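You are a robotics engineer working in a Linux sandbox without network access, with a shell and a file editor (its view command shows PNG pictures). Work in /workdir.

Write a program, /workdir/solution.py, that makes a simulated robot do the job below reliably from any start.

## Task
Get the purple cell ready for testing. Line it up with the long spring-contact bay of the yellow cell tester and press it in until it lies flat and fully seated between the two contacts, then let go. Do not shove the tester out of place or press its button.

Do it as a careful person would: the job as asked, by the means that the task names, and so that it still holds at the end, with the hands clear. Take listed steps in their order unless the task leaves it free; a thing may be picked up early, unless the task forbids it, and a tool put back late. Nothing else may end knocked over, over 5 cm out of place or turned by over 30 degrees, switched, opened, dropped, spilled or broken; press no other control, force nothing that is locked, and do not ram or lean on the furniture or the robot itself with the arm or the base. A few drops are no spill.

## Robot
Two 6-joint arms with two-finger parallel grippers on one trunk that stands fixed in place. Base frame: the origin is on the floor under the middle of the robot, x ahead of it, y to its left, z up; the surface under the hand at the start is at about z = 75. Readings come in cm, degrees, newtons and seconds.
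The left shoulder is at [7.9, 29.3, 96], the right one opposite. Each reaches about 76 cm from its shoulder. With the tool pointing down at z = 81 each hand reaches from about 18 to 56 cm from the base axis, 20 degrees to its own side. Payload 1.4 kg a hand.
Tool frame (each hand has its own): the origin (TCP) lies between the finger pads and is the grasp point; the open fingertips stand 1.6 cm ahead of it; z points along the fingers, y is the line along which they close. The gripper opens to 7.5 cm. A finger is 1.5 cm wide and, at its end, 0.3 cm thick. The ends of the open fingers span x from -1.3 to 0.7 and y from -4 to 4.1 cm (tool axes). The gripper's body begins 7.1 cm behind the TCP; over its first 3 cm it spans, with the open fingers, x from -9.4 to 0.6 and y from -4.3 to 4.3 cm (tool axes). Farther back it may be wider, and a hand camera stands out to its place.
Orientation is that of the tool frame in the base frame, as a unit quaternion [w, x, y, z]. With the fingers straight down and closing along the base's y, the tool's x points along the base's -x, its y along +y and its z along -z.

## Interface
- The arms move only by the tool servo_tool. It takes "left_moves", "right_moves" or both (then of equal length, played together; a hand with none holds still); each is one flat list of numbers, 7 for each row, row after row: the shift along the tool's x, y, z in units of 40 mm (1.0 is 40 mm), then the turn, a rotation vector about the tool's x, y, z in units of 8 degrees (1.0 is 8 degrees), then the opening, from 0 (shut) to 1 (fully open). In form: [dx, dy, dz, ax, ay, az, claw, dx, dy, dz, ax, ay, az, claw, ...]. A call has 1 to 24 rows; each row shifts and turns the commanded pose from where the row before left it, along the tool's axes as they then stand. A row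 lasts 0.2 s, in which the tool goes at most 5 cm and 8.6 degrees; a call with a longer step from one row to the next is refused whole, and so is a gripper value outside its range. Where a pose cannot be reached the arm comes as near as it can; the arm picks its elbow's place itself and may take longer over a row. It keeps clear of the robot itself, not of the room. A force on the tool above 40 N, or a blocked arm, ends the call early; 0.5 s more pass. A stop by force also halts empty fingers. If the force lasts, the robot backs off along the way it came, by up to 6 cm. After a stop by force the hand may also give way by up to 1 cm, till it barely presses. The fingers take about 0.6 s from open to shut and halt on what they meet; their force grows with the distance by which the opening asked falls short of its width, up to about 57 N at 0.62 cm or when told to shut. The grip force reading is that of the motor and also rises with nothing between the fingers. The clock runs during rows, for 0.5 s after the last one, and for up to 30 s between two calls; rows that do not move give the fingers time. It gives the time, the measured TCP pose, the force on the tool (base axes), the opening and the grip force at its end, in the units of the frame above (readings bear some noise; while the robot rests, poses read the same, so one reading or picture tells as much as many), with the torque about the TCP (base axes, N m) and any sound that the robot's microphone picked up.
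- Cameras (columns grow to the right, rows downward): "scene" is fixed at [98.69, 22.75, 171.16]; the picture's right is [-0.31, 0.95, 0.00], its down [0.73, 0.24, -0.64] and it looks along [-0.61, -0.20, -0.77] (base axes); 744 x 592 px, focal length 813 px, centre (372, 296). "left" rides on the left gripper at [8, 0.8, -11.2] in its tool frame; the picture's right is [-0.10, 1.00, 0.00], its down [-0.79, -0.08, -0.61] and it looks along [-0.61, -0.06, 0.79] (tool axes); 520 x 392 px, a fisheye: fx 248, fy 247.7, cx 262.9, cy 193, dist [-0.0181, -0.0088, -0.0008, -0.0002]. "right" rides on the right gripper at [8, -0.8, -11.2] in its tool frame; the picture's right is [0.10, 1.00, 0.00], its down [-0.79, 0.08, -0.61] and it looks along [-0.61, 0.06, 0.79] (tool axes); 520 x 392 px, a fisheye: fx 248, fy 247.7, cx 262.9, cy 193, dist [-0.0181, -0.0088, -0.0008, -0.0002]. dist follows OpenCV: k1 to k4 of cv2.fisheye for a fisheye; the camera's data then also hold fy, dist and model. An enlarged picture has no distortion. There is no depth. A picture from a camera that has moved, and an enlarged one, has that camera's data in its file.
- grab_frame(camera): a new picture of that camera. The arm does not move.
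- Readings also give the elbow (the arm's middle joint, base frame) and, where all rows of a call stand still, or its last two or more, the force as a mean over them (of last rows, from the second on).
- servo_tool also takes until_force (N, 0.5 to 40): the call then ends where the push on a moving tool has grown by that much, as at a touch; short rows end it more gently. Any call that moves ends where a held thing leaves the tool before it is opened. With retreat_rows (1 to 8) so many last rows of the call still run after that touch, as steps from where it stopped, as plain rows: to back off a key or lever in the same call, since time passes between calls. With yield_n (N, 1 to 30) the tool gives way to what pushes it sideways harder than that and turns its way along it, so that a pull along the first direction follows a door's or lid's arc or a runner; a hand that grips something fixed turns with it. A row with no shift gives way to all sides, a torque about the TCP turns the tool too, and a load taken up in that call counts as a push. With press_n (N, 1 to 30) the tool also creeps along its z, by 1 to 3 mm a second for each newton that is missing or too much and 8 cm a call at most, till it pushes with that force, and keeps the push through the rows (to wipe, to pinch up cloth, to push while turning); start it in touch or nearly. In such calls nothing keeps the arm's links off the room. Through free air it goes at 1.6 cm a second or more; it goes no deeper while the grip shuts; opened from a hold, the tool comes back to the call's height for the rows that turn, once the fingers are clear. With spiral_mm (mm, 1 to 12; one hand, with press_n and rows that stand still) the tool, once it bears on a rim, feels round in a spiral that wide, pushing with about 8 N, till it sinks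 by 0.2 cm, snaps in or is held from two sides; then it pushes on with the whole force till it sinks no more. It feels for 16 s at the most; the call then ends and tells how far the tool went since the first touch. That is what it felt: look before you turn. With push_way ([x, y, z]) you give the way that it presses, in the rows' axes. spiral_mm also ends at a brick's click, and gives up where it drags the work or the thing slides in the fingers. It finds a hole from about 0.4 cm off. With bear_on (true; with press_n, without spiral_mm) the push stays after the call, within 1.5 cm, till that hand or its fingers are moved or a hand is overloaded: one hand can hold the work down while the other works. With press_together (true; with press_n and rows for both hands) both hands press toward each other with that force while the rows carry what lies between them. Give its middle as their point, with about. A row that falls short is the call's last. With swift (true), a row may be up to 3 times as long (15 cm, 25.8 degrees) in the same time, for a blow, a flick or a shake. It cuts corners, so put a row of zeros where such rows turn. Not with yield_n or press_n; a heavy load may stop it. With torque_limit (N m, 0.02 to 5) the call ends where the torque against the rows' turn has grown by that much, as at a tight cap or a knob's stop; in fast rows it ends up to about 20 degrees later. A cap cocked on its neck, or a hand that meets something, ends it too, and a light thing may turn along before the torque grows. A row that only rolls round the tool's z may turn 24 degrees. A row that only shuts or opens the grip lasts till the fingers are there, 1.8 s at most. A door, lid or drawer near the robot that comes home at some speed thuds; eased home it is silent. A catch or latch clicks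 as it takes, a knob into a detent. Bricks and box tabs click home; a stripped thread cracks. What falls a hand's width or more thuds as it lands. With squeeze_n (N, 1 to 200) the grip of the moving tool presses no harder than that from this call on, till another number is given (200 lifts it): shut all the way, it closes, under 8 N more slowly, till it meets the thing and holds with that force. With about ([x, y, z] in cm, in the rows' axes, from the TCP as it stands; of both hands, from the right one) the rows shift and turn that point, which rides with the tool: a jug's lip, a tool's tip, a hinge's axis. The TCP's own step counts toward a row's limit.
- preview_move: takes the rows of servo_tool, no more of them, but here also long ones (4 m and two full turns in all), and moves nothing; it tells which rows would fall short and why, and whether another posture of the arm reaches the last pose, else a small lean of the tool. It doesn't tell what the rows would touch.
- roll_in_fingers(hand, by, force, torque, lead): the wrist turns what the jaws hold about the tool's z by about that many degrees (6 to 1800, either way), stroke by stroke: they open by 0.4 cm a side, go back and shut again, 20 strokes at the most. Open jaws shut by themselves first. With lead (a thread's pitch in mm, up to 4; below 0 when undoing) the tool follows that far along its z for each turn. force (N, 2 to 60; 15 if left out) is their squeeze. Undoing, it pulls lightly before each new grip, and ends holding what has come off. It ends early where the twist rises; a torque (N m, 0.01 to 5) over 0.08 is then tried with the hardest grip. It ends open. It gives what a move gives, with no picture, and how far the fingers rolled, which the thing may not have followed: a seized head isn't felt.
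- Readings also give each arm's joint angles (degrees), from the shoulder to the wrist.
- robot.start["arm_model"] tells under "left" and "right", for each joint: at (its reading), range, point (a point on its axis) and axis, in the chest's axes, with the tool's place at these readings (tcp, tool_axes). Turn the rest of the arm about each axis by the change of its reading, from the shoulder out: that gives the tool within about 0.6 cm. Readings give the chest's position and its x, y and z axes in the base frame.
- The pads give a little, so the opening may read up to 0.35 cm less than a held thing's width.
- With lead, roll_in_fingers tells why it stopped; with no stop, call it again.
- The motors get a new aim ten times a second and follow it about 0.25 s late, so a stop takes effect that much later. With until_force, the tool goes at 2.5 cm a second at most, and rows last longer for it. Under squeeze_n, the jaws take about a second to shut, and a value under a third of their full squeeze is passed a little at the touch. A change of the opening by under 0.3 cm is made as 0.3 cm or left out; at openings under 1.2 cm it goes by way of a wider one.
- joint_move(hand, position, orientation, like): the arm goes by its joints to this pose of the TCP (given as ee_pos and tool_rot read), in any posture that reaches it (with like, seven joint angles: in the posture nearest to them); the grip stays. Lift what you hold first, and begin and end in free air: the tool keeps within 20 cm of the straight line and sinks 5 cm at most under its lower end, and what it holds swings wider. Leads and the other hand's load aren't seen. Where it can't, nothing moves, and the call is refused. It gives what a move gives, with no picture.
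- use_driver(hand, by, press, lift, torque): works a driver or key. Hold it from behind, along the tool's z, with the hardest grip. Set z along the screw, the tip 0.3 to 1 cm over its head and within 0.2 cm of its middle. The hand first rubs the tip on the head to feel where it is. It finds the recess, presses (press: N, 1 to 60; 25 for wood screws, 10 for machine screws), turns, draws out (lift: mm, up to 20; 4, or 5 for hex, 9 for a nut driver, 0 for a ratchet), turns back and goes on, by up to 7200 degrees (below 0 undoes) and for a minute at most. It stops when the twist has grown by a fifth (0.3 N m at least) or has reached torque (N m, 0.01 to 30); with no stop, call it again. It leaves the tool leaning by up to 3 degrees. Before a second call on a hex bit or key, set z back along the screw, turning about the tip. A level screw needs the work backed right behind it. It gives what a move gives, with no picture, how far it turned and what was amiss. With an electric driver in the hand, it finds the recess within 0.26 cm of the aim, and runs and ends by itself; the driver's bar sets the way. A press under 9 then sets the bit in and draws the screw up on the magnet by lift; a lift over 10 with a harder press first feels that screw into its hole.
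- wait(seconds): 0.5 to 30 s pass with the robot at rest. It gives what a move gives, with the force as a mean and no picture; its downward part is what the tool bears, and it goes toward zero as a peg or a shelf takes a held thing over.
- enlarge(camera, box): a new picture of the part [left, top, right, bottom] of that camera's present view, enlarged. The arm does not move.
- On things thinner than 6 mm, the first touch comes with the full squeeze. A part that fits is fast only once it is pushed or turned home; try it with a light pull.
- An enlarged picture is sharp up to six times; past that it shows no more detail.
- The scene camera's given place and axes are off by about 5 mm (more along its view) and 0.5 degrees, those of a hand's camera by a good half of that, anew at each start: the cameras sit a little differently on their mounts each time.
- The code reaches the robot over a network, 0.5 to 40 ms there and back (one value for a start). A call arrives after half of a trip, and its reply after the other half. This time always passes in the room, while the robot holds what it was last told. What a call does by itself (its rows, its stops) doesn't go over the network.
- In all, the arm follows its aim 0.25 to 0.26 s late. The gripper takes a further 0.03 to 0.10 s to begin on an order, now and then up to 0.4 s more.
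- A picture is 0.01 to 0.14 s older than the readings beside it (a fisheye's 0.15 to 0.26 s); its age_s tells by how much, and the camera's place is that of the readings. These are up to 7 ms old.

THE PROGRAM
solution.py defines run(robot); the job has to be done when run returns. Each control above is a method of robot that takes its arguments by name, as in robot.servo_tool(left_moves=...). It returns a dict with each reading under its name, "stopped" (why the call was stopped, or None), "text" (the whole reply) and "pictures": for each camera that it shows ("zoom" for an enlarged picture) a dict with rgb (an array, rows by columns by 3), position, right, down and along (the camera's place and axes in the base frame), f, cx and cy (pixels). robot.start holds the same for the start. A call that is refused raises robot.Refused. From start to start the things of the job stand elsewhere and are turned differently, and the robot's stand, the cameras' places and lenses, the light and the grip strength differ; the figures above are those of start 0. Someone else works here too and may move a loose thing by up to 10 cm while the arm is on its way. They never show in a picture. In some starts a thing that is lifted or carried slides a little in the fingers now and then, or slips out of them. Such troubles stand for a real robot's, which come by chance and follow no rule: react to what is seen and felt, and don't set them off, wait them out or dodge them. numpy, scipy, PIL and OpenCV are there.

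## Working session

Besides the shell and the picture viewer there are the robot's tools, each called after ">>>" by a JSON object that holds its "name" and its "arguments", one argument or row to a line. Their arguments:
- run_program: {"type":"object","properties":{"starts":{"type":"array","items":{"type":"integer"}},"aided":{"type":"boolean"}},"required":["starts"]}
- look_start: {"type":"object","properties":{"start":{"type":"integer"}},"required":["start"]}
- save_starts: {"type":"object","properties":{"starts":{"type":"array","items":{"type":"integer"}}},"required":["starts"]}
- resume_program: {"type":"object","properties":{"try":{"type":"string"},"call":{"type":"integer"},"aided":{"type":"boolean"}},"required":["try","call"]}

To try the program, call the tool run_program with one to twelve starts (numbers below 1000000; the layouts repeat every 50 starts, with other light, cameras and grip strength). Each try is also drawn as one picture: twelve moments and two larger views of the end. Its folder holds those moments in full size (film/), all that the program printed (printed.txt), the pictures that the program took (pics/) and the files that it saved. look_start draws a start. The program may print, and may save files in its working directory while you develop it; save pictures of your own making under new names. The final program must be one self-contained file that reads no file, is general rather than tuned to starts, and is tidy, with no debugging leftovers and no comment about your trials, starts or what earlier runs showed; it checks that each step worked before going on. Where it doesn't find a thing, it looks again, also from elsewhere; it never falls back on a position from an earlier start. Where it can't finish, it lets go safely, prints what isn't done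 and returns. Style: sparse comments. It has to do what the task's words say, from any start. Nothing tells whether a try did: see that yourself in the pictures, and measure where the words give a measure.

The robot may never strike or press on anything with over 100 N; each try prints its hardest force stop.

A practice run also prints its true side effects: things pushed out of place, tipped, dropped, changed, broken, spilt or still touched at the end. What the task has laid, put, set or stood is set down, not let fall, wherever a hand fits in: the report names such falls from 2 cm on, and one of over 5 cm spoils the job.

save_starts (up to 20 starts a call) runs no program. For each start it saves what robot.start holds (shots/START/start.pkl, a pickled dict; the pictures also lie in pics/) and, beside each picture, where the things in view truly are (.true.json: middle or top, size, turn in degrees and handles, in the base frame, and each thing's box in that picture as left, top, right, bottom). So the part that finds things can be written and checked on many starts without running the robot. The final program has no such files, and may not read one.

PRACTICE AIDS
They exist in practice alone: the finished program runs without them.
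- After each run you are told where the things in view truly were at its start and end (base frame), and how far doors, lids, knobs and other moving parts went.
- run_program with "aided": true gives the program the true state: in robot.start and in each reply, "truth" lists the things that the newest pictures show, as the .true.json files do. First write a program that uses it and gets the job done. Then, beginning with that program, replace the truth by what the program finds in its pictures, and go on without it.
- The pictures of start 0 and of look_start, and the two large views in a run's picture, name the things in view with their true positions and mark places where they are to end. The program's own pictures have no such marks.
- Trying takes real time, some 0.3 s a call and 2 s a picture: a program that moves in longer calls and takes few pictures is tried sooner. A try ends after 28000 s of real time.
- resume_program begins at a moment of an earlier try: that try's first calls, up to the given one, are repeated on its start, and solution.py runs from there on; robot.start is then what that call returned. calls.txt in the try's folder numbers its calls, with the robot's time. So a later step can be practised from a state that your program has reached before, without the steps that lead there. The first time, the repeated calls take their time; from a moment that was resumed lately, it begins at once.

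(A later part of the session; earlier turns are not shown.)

>>> {"name": "run_program", "arguments": {
  "starts": [1001,2017,3023,4036,5009,6013,7025,8038]
}}

```text
start 1001: the program ran to its end; ended at 160 s after 145 calls; force stops 0; side effects: none; picture: runs/051_start1001/film.png
truly, at the start (base frame, cm): lithium cell middle [44.5, -8.1, 75.7], turned 131.0 degrees; tester bay top [59.5, 4.2, 76.2], turned 45.0 degrees; right pad reverse key middle [49.0, -25.7, 77.5], slid to -0.0 (shut 0.0, open 0.2); right pad outer key middle [49.2, -27.5, 77.5], slid to -0.0 (shut 0.0, open 0.2); lithium cell middle [50.0, -22.1, 75.9], turned -129.0 degrees; right pad inner key middle [50.8, -25.6, 77.5], slid to -0.0 (shut 0.0, open 0.2); remote control lid middle [51.7, -23.4, 77.0], turned to -0.0 degrees (shut 0.0, open 125.0); left pad reverse key middle [53.2, -20.5, 77.5], slid to -0.0 (shut 0.0, open 0.2); left pad inner key middle [53.3, -22.4, 77.5], slid to -0.0 (shut 0.0, open 0.2); right pad forward key middle [51.1, -27.5, 77.5], slid to -0.0 (shut 0.0, open 0.2); remote control middle [51.7, -23.5, 76.0], turned -129.0 degrees; left pad outer key middle [55.2, -20.4, 77.5], slid to -0.0 (shut 0.0, open 0.2); left pad forward key middle [55.2, -22.3, 77.5], slid to -0.0 (shut 0.0, open 0.2); near gear motor flag middle [47.5, -32.7, 75.5], turned to 0.0 degrees (shut 0.0, open 360.0); near small motor flag middle [50.1, -31.3, 75.8], turned to -0.0 degrees (shut 0.0, open 360.0); near small motor middle [50.5, -31.6, 75.8], turned 53.0 degrees
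truly, at the end (base frame, cm): lithium cell middle [59.4, 4.1, 76.9], turned 45.0 degrees; tester bay top [59.4, 4.2, 76.2], turned 45.0 degrees; test button middle [59.1, 7.3, 76.5], slid to -0.0 (shut 0.0, open 0.2); cell tester middle [57.6, 6.0, 76.2], turned 45.0 degrees; craft stick middle [68.9, -7.4, 75.1], turned -132.0 degrees; craft stick middle [71.3, -6.0, 75.1], turned -125.0 degrees; craft stick middle [74.7, -1.7, 75.1], turned -127.0 degrees; craft stick middle [73.8, -4.6, 75.1], turned -132.0 degrees; lithium cell middle [32.6, -41.8, 76.1], turned -134.0 degrees; spare motor middle [23.0, -45.6, 75.8], turned -75.0 degrees; cell tray middle [34.3, -43.5, 75.7], turned -135.0 degrees; solder coil middle [24.8, -51.6, 75.4], turned -135.0 degrees; left pad outer key middle [55.2, -20.4, 77.5], slid to -0.0 (shut 0.0, open 0.2); left pad reverse key middle [53.2, -20.5, 77.5], slid to -0.0 (shut 0.0, open 0.2); left pad forward key middle [55.2, -22.3, 77.5], slid to -0.0 (shut 0.0, open 0.2); spare motor middle [16.3, -53.0, 75.8], turned -155.0 degrees
truly, parts that move: right pad reverse key slides from 0 (shut) to 2 (open) mm: -0 at the start, -0 to -0 on the way, -0 at the end; right pad outer key slides from 0 (shut) to 2 (open) mm: -0 at the start, -0 to -0 on the way, -0 at the end; right pad inner key slides from 0 (shut) to 2 (open) mm: -0 at the start, -0 to -0 on the way, -0 at the end; remote control lid turns from 0 (shut) to 125 (open) degrees: -0 at the start, -0 to -0 on the way, -0 at the end; left pad reverse key slides from 0 (shut) to 2 (open) mm: -0 at the start, -0 to -0 on the way, -0 at the end; left pad inner key slides from 0 (shut) to 2 (open) mm: -0 at the start, -0 to -0 on the way, -0 at the end; right pad forward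 key slides from 0 (shut) to 2 (open) mm: -0 at the start, -0 to -0 on the way, -0 at the end; left pad outer key slides from 0 (shut) to 2 (open) mm: -0 at the start, -0 to -0 on the way, -0 at the end
The cell is seated in the tester.

start 2017: the program ran to its end; ended at 204 s after 158 calls; force stops 0; side effects: none; picture: runs/051_start2017/film.png
truly, at the start (base frame, cm): lithium cell middle [48.6, -9.1, 75.7], turned 96.0 degrees; tester bay top [59.5, 4.2, 76.2], turned 45.0 degrees; right pad reverse key middle [49.0, -25.7, 77.5], slid to -0.0 (shut 0.0, open 0.2); right pad outer key middle [49.2, -27.5, 77.5], slid to -0.0 (shut 0.0, open 0.2); right pad inner key middle [50.8, -25.7, 77.5], slid to -0.0 (shut 0.0, open 0.2); lithium cell middle [50.0, -22.1, 75.9], turned -129.0 degrees; remote control lid middle [51.6, -23.4, 77.0], turned to -0.0 degrees (shut 0.0, open 125.0); right pad forward key middle [51.1, -27.5, 77.5], slid to -0.0 (shut 0.0, open 0.2); left pad reverse key middle [53.2, -20.6, 77.5], slid to -0.0 (shut 0.0, open 0.2); left pad inner key middle [53.3, -22.4, 77.5], slid to -0.0 (shut 0.0, open 0.2); remote control middle [51.7, -23.5, 76.0], turned -129.0 degrees; near gear motor flag middle [47.5, -32.7, 75.5], turned to 0.0 degrees (shut 0.0, open 360.0); left pad outer key middle [55.2, -20.4, 77.5], slid to -0.0 (shut 0.0, open 0.2); near small motor flag middle [50.1, -31.3, 75.8], turned to -0.0 degrees (shut 0.0, open 360.0); near small motor middle [50.5, -31.7, 75.8], turned 53.0 degrees; left pad forward key middle [55.2, -22.3, 77.5], slid to -0.0 (shut 0.0, open 0.2)
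truly, at the end (base frame, cm): lithium cell middle [59.5, 4.1, 76.9], turned 44.0 degrees; tester bay top [59.5, 4.1, 76.2], turned 45.0 degrees; test button middle [59.1, 7.3, 76.5], slid to -0.0 (shut 0.0, open 0.2); cell tester middle [57.6, 6.0, 76.2], turned 45.0 degrees; craft stick middle [74.7, -1.7, 75.1], turned -127.0 degrees; lithium cell middle [32.6, -41.8, 76.1], turned -134.0 degrees; spare motor middle [22.9, -45.6, 75.8], turned -75.0 degrees; cell tray middle [34.3, -43.5, 75.7], turned -135.0 degrees; left pad outer key middle [55.2, -20.4, 77.5], slid to -0.0 (shut 0.0, open 0.2); solder coil middle [24.7, -51.6, 75.4], turned -135.0 degrees; left pad reverse key middle [53.2, -20.6, 77.5], slid to -0.0 (shut 0.0, open 0.2); left pad forward key middle [55.2, -22.3, 77.5], slid to -0.0 (shut 0.0, open 0.2); spare motor middle [16.2, -53.0, 75.8], turned -155.0 degrees; left pad inner key middle [53.3, -22.4, 77.5], slid to -0.0 (shut 0.0, open 0.2); cardboard plate middle [84.1, 6.4, 75.1], turned -131.0 degrees; lithium cell middle [50.0, -22.1, 75.9], turned -129.0 degrees
truly, parts that move: right pad reverse key slides from 0 (shut) to 2 (open) mm: -0 at the start, -0 to -0 on the way, -0 at the end; right pad outer key slides from 0 (shut) to 2 (open) mm: -0 at the start, -0 to -0 on the way, -0 at the end; right pad inner key slides from 0 (shut) to 2 (open) mm: -0 at the start, -0 to -0 on the way, -0 at the end; remote control lid turns from 0 (shut) to 125 (open) degrees: -0 at the start, -0 to -0 on the way, -0 at the end; right pad forward key slides from 0 (shut) to 2 (open) mm: -0 at the start, -0 to -0 on the way, -0 at the end; left pad reverse key slides from 0 (shut) to 2 (open) mm: -0 at the start, -0 to -0 on the way, -0 at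 the end; left pad inner key slides from 0 (shut) to 2 (open) mm: -0 at the start, -0 to -0 on the way, -0 at the end; near gear motor flag turns from 0 (shut) to 360 (open) degrees: 0 at the start, 0 to 0 on the way, 0 at the end
The cell is seated in the tester.

start 3023: the program ran to its end; ended at 151 s after 132 calls; force stops 0; side effects: none; picture: runs/051_start3023/film.png
truly, at the start (base frame, cm): lithium cell middle [43.8, -13.6, 75.7], turned -124.0 degrees; tester bay top [59.5, 4.2, 76.2], turned 45.0 degrees; right pad reverse key middle [49.0, -25.7, 77.5], slid to -0.0 (shut 0.0, open 0.2); right pad outer key middle [49.2, -27.5, 77.5], slid to -0.0 (shut 0.0, open 0.2); right pad inner key middle [50.8, -25.7, 77.5], slid to -0.0 (shut 0.0, open 0.2); lithium cell middle [50.0, -22.1, 75.9], turned -129.0 degrees; remote control lid middle [51.6, -23.4, 77.0], turned to -0.0 degrees (shut 0.0, open 125.0); right pad forward key middle [51.1, -27.5, 77.5], slid to -0.0 (shut 0.0, open 0.2); left pad reverse key middle [53.2, -20.6, 77.5], slid to -0.0 (shut 0.0, open 0.2); left pad inner key middle [53.3, -22.4, 77.5], slid to -0.0 (shut 0.0, open 0.2); lithium cell middle [32.6, -41.8, 76.1], turned -134.0 degrees; remote control middle [51.7, -23.5, 76.0], turned -129.0 degrees; left pad outer key middle [55.2, -20.4, 77.5], slid to -0.0 (shut 0.0, open 0.2); near small motor middle [50.5, -31.7, 75.8], turned 53.0 degrees; left pad forward key middle [55.2, -22.3, 77.5], slid to -0.0 (shut 0.0, open 0.2); near gear motor middle [49.6, -33.5, 75.5], turned 71.0 degrees
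truly, at the end (base frame, cm): lithium cell middle [59.4, 4.3, 76.9], turned 45.0 degrees; tester bay top [59.3, 4.3, 76.2], turned 46.0 degrees; test button middle [59.0, 7.5, 76.5], slid to -0.0 (shut 0.0, open 0.2); cell tester middle [57.5, 6.2, 76.2], turned 46.0 degrees; craft stick offcut middle [72.6, 5.4, 75.1], turned -35.0 degrees; craft stick middle [68.9, -7.4, 75.1], turned -132.0 degrees; craft stick middle [71.3, -6.0, 75.1], turned -125.0 degrees; craft stick middle [74.7, -1.7, 75.1], turned -127.0 degrees; craft stick middle [73.8, -4.6, 75.1], turned -132.0 degrees; lithium cell middle [32.6, -41.8, 76.1], turned -134.0 degrees; spare motor middle [22.9, -45.6, 75.8], turned -75.0 degrees; cell tray middle [34.3, -43.5, 75.7], turned -135.0 degrees; solder coil middle [24.7, -51.6, 75.4], turned -135.0 degrees; left pad outer key middle [55.2, -20.4, 77.5], slid to -0.0 (shut 0.0, open 0.2); left pad reverse key middle [53.2, -20.6, 77.5], slid to -0.0 (shut 0.0, open 0.2); cardboard plate middle [84.1, 6.4, 75.1], turned -131.0 degrees
truly, parts that move: right pad reverse key slides from 0 (shut) to 2 (open) mm: -0 at the start, -0 to -0 on the way, -0 at the end; right pad outer key slides from 0 (shut) to 2 (open) mm: -0 at the start, -0 to -0 on the way, -0 at the end; right pad inner key slides from 0 (shut) to 2 (open) mm: -0 at the start, -0 to -0 on the way, -0 at the end; remote control lid turns from 0 (shut) to 125 (open) degrees: -0 at the start, -0 to -0 on the way, -0 at the end; right pad forward key slides from 0 (shut) to 2 (open) mm: -0 at the start, -0 to -0 on the way, -0 at the end; left pad reverse key slides from 0 (shut) to 2 (open) mm: -0 at the start, -0 to -0 on the way, -0 at the end; left pad inner key slides from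 0 (shut) to 2 (open) mm: -0 at the start, -0 to -0 on the way, -0 at the end; left pad outer key slides from 0 (shut) to 2 (open) mm: -0 at the start, -0 to -0 on the way, -0 at the end
The cell is seated in the tester.

start 4036: the program ran to its end; ended at 133 s after 111 calls; force stops 0; side effects: none; picture: runs/051_start4036/film.png
truly, at the start (base frame, cm): lithium cell middle [43.8, -13.2, 75.7], turned -38.0 degrees; tester bay top [55.9, 0.6, 76.2], turned 45.0 degrees; right pad reverse key middle [45.5, -29.2, 77.5], slid to -0.0 (shut 0.0, open 0.2); lithium cell middle [46.5, -25.7, 75.9], turned -129.0 degrees; left pad reverse key middle [49.7, -24.1, 77.5], slid to -0.0 (shut 0.0, open 0.2); remote control lid middle [48.1, -26.9, 77.0], turned to -0.0 degrees (shut 0.0, open 125.0); right pad inner key middle [47.3, -29.2, 77.5], slid to -0.0 (shut 0.0, open 0.2); right pad outer key middle [45.7, -31.1, 77.5], slid to -0.0 (shut 0.0, open 0.2); left pad inner key middle [49.7, -26.0, 77.5], slid to -0.0 (shut 0.0, open 0.2); remote control middle [48.2, -27.1, 76.0], turned -129.0 degrees; left pad outer key middle [51.6, -23.9, 77.5], slid to -0.0 (shut 0.0, open 0.2); right pad forward key middle [47.6, -31.0, 77.5], slid to -0.0 (shut 0.0, open 0.2); left pad forward key middle [51.7, -25.8, 77.5], slid to -0.0 (shut 0.0, open 0.2); cell tester middle [54.1, 2.5, 76.2], turned 45.0 degrees; test button middle [55.6, 3.8, 76.5], slid to -0.0 (shut 0.0, open 0.2); near gear motor flag middle [43.9, -36.3, 75.5], turned to 0.0 degrees (shut 0.0, open 360.0)
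truly, at the end (base frame, cm): lithium cell middle [55.7, 0.7, 76.9], turned 45.0 degrees; tester bay top [55.7, 0.8, 76.2], turned 45.0 degrees; test button middle [55.4, 3.9, 76.5], slid to -0.0 (shut 0.0, open 0.2); cell tester middle [53.9, 2.6, 76.2], turned 45.0 degrees; craft stick middle [71.1, -5.2, 75.1], turned -127.0 degrees; craft stick middle [70.2, -8.1, 75.1], turned -132.0 degrees; lithium cell middle [29.0, -45.3, 76.1], turned -134.0 degrees; cell tray middle [30.8, -47.0, 75.7], turned -135.0 degrees; spare motor middle [19.4, -49.2, 75.8], turned -75.0 degrees; left pad outer key middle [51.6, -23.9, 77.5], slid to -0.0 (shut 0.0, open 0.2); right pad outer key middle [45.7, -31.1, 77.5], slid to -0.0 (shut 0.0, open 0.2); left pad reverse key middle [49.7, -24.1, 77.5], slid to -0.0 (shut 0.0, open 0.2); right pad reverse key middle [45.5, -29.2, 77.5], slid to -0.0 (shut 0.0, open 0.2); near gear motor flag middle [43.9, -36.3, 75.5], turned to 0.0 degrees (shut 0.0, open 360.0); cardboard plate middle [80.6, 2.8, 75.1], turned -131.0 degrees; near gear motor middle [46.0, -37.0, 75.5], turned 71.0 degrees
truly, parts that move: right pad reverse key slides from 0 (shut) to 2 (open) mm: -0 at the start, -0 to -0 on the way, -0 at the end; left pad reverse key slides from 0 (shut) to 2 (open) mm: -0 at the start, -0 to -0 on the way, -0 at the end; remote control lid turns from 0 (shut) to 125 (open) degrees: -0 at the start, -0 to -0 on the way, -0 at the end; right pad inner key slides from 0 (shut) to 2 (open) mm: -0 at the start, -0 to -0 on the way, -0 at the end; right pad outer key slides from 0 (shut) to 2 (open) mm: -0 at the start, -0 to -0 on the way, -0 at the end; left pad inner key slides from 0 (shut) to 2 (open) mm: -0 at the start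, -0 to -0 on the way, -0 at the end; left pad outer key slides from 0 (shut) to 2 (open) mm: -0 at the start, -0 to -0 on the way, -0 at the end; right pad forward key slides from 0 (shut) to 2 (open) mm: -0 at the start, -0 to -0 on the way, -0 at the end
The cell is seated in the tester.

start 5009: the program ran to its end; ended at 137 s after 140 calls; force stops 0; side effects: none; picture: runs/051_start5009/film.png
truly, at the start (base frame, cm): lithium cell middle [41.3, -8.6, 75.7], turned 38.0 degrees; tester bay top [48.9, 0.6, 76.2], turned 45.0 degrees; left pad reverse key middle [42.6, -24.1, 77.5], slid to -0.0 (shut 0.0, open 0.2); right pad reverse key middle [38.4, -29.2, 77.5], slid to -0.0 (shut 0.0, open 0.2); left pad inner key middle [42.7, -26.0, 77.5], slid to -0.0 (shut 0.0, open 0.2); remote control lid middle [41.0, -26.9, 77.0], turned to -0.0 degrees (shut 0.0, open 125.0); right pad inner key middle [40.2, -29.2, 77.5], slid to -0.0 (shut 0.0, open 0.2); lithium cell middle [39.4, -25.7, 75.9], turned -129.0 degrees; right pad outer key middle [38.6, -31.1, 77.5], slid to -0.0 (shut 0.0, open 0.2); left pad outer key middle [44.6, -23.9, 77.5], slid to -0.0 (shut 0.0, open 0.2); left pad forward key middle [44.6, -25.8, 77.5], slid to -0.0 (shut 0.0, open 0.2); right pad forward key middle [40.5, -31.0, 77.5], slid to -0.0 (shut 0.0, open 0.2); remote control middle [41.1, -27.1, 76.0], turned -129.0 degrees; near small motor flag middle [39.5, -34.9, 75.8], turned to -0.0 degrees (shut 0.0, open 360.0); near small motor middle [39.9, -35.2, 75.8], turned 53.0 degrees; near gear motor flag middle [36.9, -36.3, 75.5], turned to 0.0 degrees (shut 0.0, open 360.0)
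truly, at the end (base frame, cm): lithium cell middle [48.7, 0.5, 76.9], turned 43.0 degrees; tester bay top [48.6, 0.5, 76.2], turned 43.0 degrees; test button middle [48.4, 3.7, 76.5], slid to -0.0 (shut 0.0, open 0.2); cell tester middle [46.9, 2.4, 76.2], turned 43.0 degrees; craft stick offcut middle [62.0, 1.9, 75.1], turned -35.0 degrees; craft stick middle [58.3, -11.0, 75.1], turned -132.0 degrees; craft stick middle [60.7, -9.5, 75.1], turned -125.0 degrees; craft stick middle [64.1, -5.2, 75.1], turned -127.0 degrees; craft stick middle [63.1, -8.1, 75.1], turned -132.0 degrees; left pad outer key middle [44.6, -23.9, 77.5], slid to -0.0 (shut 0.0, open 0.2); left pad reverse key middle [42.6, -24.1, 77.5], slid to -0.0 (shut 0.0, open 0.2); left pad forward key middle [44.6, -25.8, 77.5], slid to -0.0 (shut 0.0, open 0.2); left pad inner key middle [42.7, -26.0, 77.5], slid to -0.0 (shut 0.0, open 0.2); lithium cell middle [39.4, -25.7, 75.9], turned -129.0 degrees; remote control lid middle [41.0, -26.9, 77.0], turned to -0.0 degrees (shut 0.0, open 125.0); craft stick offcut middle [71.4, -8.5, 75.1], turned -95.0 degrees
truly, parts that move: left pad reverse key slides from 0 (shut) to 2 (open) mm: -0 at the start, -0 to -0 on the way, -0 at the end; right pad reverse key slides from 0 (shut) to 2 (open) mm: -0 at the start, -0 to -0 on the way, -0 at the end; left pad inner key slides from 0 (shut) to 2 (open) mm: -0 at the start, -0 to -0 on the way, -0 at the end; remote control lid turns from 0 (shut) to 125 (open) degrees: -0 at the start, -0 to -0 on the way, -0 at the end; right pad inner key slides from 0 (shut) to 2 (open) mm: -0 at the start, -0 to -0 on the way, -0 at the end; right pad outer key slides from 0 (shut) to 2 (open) mm: -0 at the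 start, -0 to -0 on the way, -0 at the end; left pad outer key slides from 0 (shut) to 2 (open) mm: -0 at the start, -0 to -0 on the way, -0 at the end; left pad forward key slides from 0 (shut) to 2 (open) mm: -0 at the start, -0 to -0 on the way, -0 at the end
The cell is seated in the tester.

start 6013: the program ran to its end; ended at 84 s after 78 calls; force stops 0; side effects: none; picture: runs/051_start6013/film.png
truly, at the start (base frame, cm): lithium cell middle [43.4, -0.7, 75.7], turned 129.0 degrees; tester bay top [55.9, 7.7, 76.2], turned 45.0 degrees; test button middle [55.6, 10.9, 76.5], slid to -0.0 (shut 0.0, open 0.2); cell tester middle [54.1, 9.6, 76.2], turned 45.0 degrees; right pad reverse key middle [45.5, -22.1, 77.5], slid to -0.0 (shut 0.0, open 0.2); lithium cell middle [46.5, -18.6, 75.9], turned -129.0 degrees; right pad outer key middle [45.7, -24.0, 77.5], slid to -0.0 (shut 0.0, open 0.2); left pad reverse key middle [49.7, -17.0, 77.5], slid to -0.0 (shut 0.0, open 0.2); remote control lid middle [48.1, -19.8, 77.0], turned to -0.0 degrees (shut 0.0, open 125.0); right pad inner key middle [47.3, -22.1, 77.5], slid to -0.0 (shut 0.0, open 0.2); left pad inner key middle [49.7, -18.9, 77.5], slid to -0.0 (shut 0.0, open 0.2); remote control middle [48.2, -20.0, 76.0], turned -129.0 degrees; right pad forward key middle [47.6, -24.0, 77.5], slid to -0.0 (shut 0.0, open 0.2); left pad outer key middle [51.6, -16.8, 77.5], slid to -0.0 (shut 0.0, open 0.2); left pad forward key middle [51.7, -18.7, 77.5], slid to -0.0 (shut 0.0, open 0.2); near gear motor flag middle [43.9, -29.2, 75.5], turned to 0.0 degrees (shut 0.0, open 360.0)
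truly, at the end (base frame, cm): lithium cell middle [55.9, 7.7, 76.9], turned 45.0 degrees; tester bay top [55.9, 7.7, 76.2], turned 45.0 degrees; test button middle [55.6, 10.9, 76.5], slid to -0.0 (shut 0.0, open 0.2); cell tester middle [54.1, 9.6, 76.2], turned 45.0 degrees; craft stick middle [65.4, -3.9, 75.1], turned -132.0 degrees; craft stick middle [67.8, -2.5, 75.1], turned -125.0 degrees; lithium cell middle [29.0, -38.2, 76.1], turned -134.0 degrees; craft stick middle [71.1, 1.9, 75.1], turned -127.0 degrees; craft stick middle [70.2, -1.0, 75.1], turned -132.0 degrees; cell tray middle [30.8, -39.9, 75.7], turned -135.0 degrees; spare motor middle [19.4, -42.1, 75.8], turned -75.0 degrees; solder coil middle [21.2, -48.1, 75.4], turned -135.0 degrees; left pad outer key middle [51.6, -16.8, 77.5], slid to -0.0 (shut 0.0, open 0.2); left pad reverse key middle [49.7, -17.0, 77.5], slid to -0.0 (shut 0.0, open 0.2); brass tip cleaner middle [29.0, -52.3, 76.1], turned -135.0 degrees; spare motor middle [12.7, -49.5, 75.8], turned -155.0 degrees
truly, parts that move: test button slides from 0 (shut) to 2 (open) mm: -0 at the start, -0 to -0 on the way, -0 at the end; right pad reverse key slides from 0 (shut) to 2 (open) mm: -0 at the start, -0 to -0 on the way, -0 at the end; right pad outer key slides from 0 (shut) to 2 (open) mm: -0 at the start, -0 to -0 on the way, -0 at the end; left pad reverse key slides from 0 (shut) to 2 (open) mm: -0 at the start, -0 to -0 on the way, -0 at the end; remote control lid turns from 0 (shut) to 125 (open) degrees: -0 at the start, -0 to -0 on the way, -0 at the end; right pad inner key slides from 0 (shut) to 2 (open) mm: -0 at the start, -0 to -0 on the way, -0 at the end; left pad inner key slides from 0 (shut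) to 2 (open) mm: -0 at the start, -0 to -0 on the way, -0 at the end; right pad forward key slides from 0 (shut) to 2 (open) mm: -0 at the start, -0 to -0 on the way, -0 at the end
The cell is seated in the tester.

start 7025: the program ran to its end; ended at 93 s after 81 calls; force stops 0; side effects: none; picture: runs/051_start7025/film.png
truly, at the start (base frame, cm): lithium cell middle [32.0, -8.3, 75.7], turned -154.0 degrees; tester bay top [48.9, 7.7, 76.2], turned 45.0 degrees; right pad reverse key middle [38.4, -22.2, 77.5], slid to -0.0 (shut 0.0, open 0.2); left pad reverse key middle [42.6, -17.0, 77.5], slid to -0.0 (shut 0.0, open 0.2); right pad inner key middle [40.2, -22.1, 77.5], slid to -0.0 (shut 0.0, open 0.2); right pad outer key middle [38.6, -24.0, 77.5], slid to -0.0 (shut 0.0, open 0.2); remote control lid middle [41.0, -19.8, 77.0], turned to -0.0 degrees (shut 0.0, open 125.0); lithium cell middle [39.4, -18.6, 75.9], turned -129.0 degrees; left pad inner key middle [42.7, -18.9, 77.5], slid to -0.0 (shut 0.0, open 0.2); right pad forward key middle [40.5, -24.0, 77.5], slid to -0.0 (shut 0.0, open 0.2); left pad outer key middle [44.6, -16.8, 77.5], slid to -0.0 (shut 0.0, open 0.2); left pad forward key middle [44.6, -18.7, 77.5], slid to -0.0 (shut 0.0, open 0.2); remote control middle [41.1, -20.0, 76.0], turned -129.0 degrees; near small motor flag middle [39.5, -27.8, 75.8], turned to -0.0 degrees (shut 0.0, open 360.0); near small motor middle [39.9, -28.1, 75.8], turned 53.0 degrees; near gear motor flag middle [36.9, -29.2, 75.5], turned to 0.0 degrees (shut 0.0, open 360.0)
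truly, at the end (base frame, cm): lithium cell middle [48.9, 7.7, 76.9], turned 45.0 degrees; tester bay top [48.8, 7.7, 76.2], turned 45.0 degrees; test button middle [48.5, 10.9, 76.5], slid to -0.0 (shut 0.0, open 0.2); cell tester middle [47.0, 9.5, 76.2], turned 45.0 degrees; craft stick middle [58.3, -3.9, 75.1], turned -132.0 degrees; craft stick middle [60.7, -2.5, 75.1], turned -125.0 degrees; lithium cell middle [22.0, -38.2, 76.1], turned -134.0 degrees; craft stick middle [64.1, 1.9, 75.1], turned -127.0 degrees; cell tray middle [23.7, -39.9, 75.7], turned -135.0 degrees; craft stick middle [63.1, -1.0, 75.1], turned -132.0 degrees; near gear motor flag middle [36.9, -29.2, 75.5], turned to 0.0 degrees (shut 0.0, open 360.0); near gear motor middle [39.0, -30.0, 75.5], turned 71.0 degrees; right pad outer key middle [38.6, -24.0, 77.5], slid to -0.0 (shut 0.0, open 0.2); spare motor middle [12.3, -42.1, 75.8], turned -75.0 degrees; near small motor flag middle [39.5, -27.8, 75.8], turned to -0.0 degrees (shut 0.0, open 360.0); near small motor middle [39.9, -28.1, 75.8], turned 53.0 degrees
truly, parts that move: right pad reverse key slides from 0 (shut) to 2 (open) mm: -0 at the start, -0 to -0 on the way, -0 at the end; left pad reverse key slides from 0 (shut) to 2 (open) mm: -0 at the start, -0 to -0 on the way, -0 at the end; right pad inner key slides from 0 (shut) to 2 (open) mm: -0 at the start, -0 to -0 on the way, -0 at the end; right pad outer key slides from 0 (shut) to 2 (open) mm: -0 at the start, -0 to -0 on the way, -0 at the end; remote control lid turns from 0 (shut) to 125 (open) degrees: -0 at the start, -0 to -0 on the way, -0 at the end; left pad inner key slides from 0 (shut) to 2 (open) mm: -0 at the start, -0 to -0 on the way, -0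 at the end; right pad forward key slides from 0 (shut) to 2 (open) mm: -0 at the start, -0 to -0 on the way, -0 at the end; left pad outer key slides from 0 (shut) to 2 (open) mm: -0 at the start, -0 to -0 on the way, -0 at the end
The cell is seated in the tester.

start 8038: the program ran to its end; ended at 95 s after 75 calls; force stops 0; side effects: none; picture: runs/051_start8038/film.png
truly, at the start (base frame, cm): lithium cell middle [39.8, -11.1, 75.7], turned 22.0 degrees; tester bay top [52.4, -2.9, 76.2], turned 45.0 degrees; right pad reverse key middle [41.9, -32.8, 77.5], slid to -0.0 (shut 0.0, open 0.2); left pad reverse key middle [46.1, -27.6, 77.5], slid to -0.0 (shut 0.0, open 0.2); right pad inner key middle [43.8, -32.7, 77.5], slid to -0.0 (shut 0.0, open 0.2); remote control lid middle [44.6, -30.4, 77.0], turned to -0.0 degrees (shut 0.0, open 125.0); left pad inner key middle [46.2, -29.5, 77.5], slid to -0.0 (shut 0.0, open 0.2); right pad outer key middle [42.1, -34.6, 77.5], slid to -0.0 (shut 0.0, open 0.2); lithium cell middle [43.0, -29.2, 75.9], turned -129.0 degrees; right pad forward key middle [44.0, -34.6, 77.5], slid to -0.0 (shut 0.0, open 0.2); left pad outer key middle [48.1, -27.4, 77.5], slid to -0.0 (shut 0.0, open 0.2); left pad forward key middle [48.2, -29.4, 77.5], slid to -0.0 (shut 0.0, open 0.2); remote control middle [44.6, -30.6, 76.0], turned -129.0 degrees; near small motor flag middle [43.0, -38.4, 75.8], turned to -0.0 degrees (shut 0.0, open 360.0); near small motor middle [43.4, -38.7, 75.8], turned 53.0 degrees; near gear motor flag middle [40.4, -39.8, 75.5], turned to 0.0 degrees (shut 0.0, open 360.0)
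truly, at the end (base frame, cm): lithium cell middle [52.4, -2.9, 76.9], turned 45.0 degrees; tester bay top [52.4, -2.9, 76.2], turned 45.0 degrees; test button middle [52.1, 0.3, 76.5], slid to -0.0 (shut 0.0, open 0.2); cell tester middle [50.6, -1.1, 76.2], turned 45.0 degrees; craft stick middle [61.9, -14.5, 75.1], turned -132.0 degrees; craft stick middle [64.3, -13.1, 75.1], turned -125.0 degrees; lithium cell middle [25.5, -48.8, 76.1], turned -134.0 degrees; right pad reverse key middle [41.9, -32.8, 77.5], slid to -0.0 (shut 0.0, open 0.2); right pad outer key middle [42.1, -34.6, 77.5], slid to -0.0 (shut 0.0, open 0.2); near gear motor flag middle [40.4, -39.8, 75.5], turned to 0.0 degrees (shut 0.0, open 360.0); cell tray middle [27.2, -50.6, 75.7], turned -135.0 degrees; right pad inner key middle [43.8, -32.7, 77.5], slid to -0.0 (shut 0.0, open 0.2); right pad forward key middle [44.0, -34.6, 77.5], slid to -0.0 (shut 0.0, open 0.2); left pad outer key middle [48.1, -27.4, 77.5], slid to -0.0 (shut 0.0, open 0.2); left pad reverse key middle [46.1, -27.6, 77.5], slid to -0.0 (shut 0.0, open 0.2); near gear motor middle [42.5, -40.6, 75.5], turned 71.0 degrees
truly, parts that move: right pad reverse key slides from 0 (shut) to 2 (open) mm: -0 at the start, -0 to -0 on the way, -0 at the end; left pad reverse key slides from 0 (shut) to 2 (open) mm: -0 at the start, -0 to -0 on the way, -0 at the end; right pad inner key slides from 0 (shut) to 2 (open) mm: -0 at the start, -0 to -0 on the way, -0 at the end; remote control lid turns from 0 (shut) to 125 (open) degrees: -0 at the start, -0 to -0 on the way, -0 at the end; left pad inner key slides from 0 (shut) to 2 (open) mm: -0 at the start, -0 to -0 on the way, -0 at the end; right pad outer key slides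 from 0 (shut) to 2 (open) mm: -0 at the start, -0 to -0 on the way, -0 at the end; right pad forward key slides from 0 (shut) to 2 (open) mm: -0 at the start, -0 to -0 on the way, -0 at the end; left pad outer key slides from 0 (shut) to 2 (open) mm: -0 at the start, -0 to -0 on the way, -0 at the end
The cell is seated in the tester.
```

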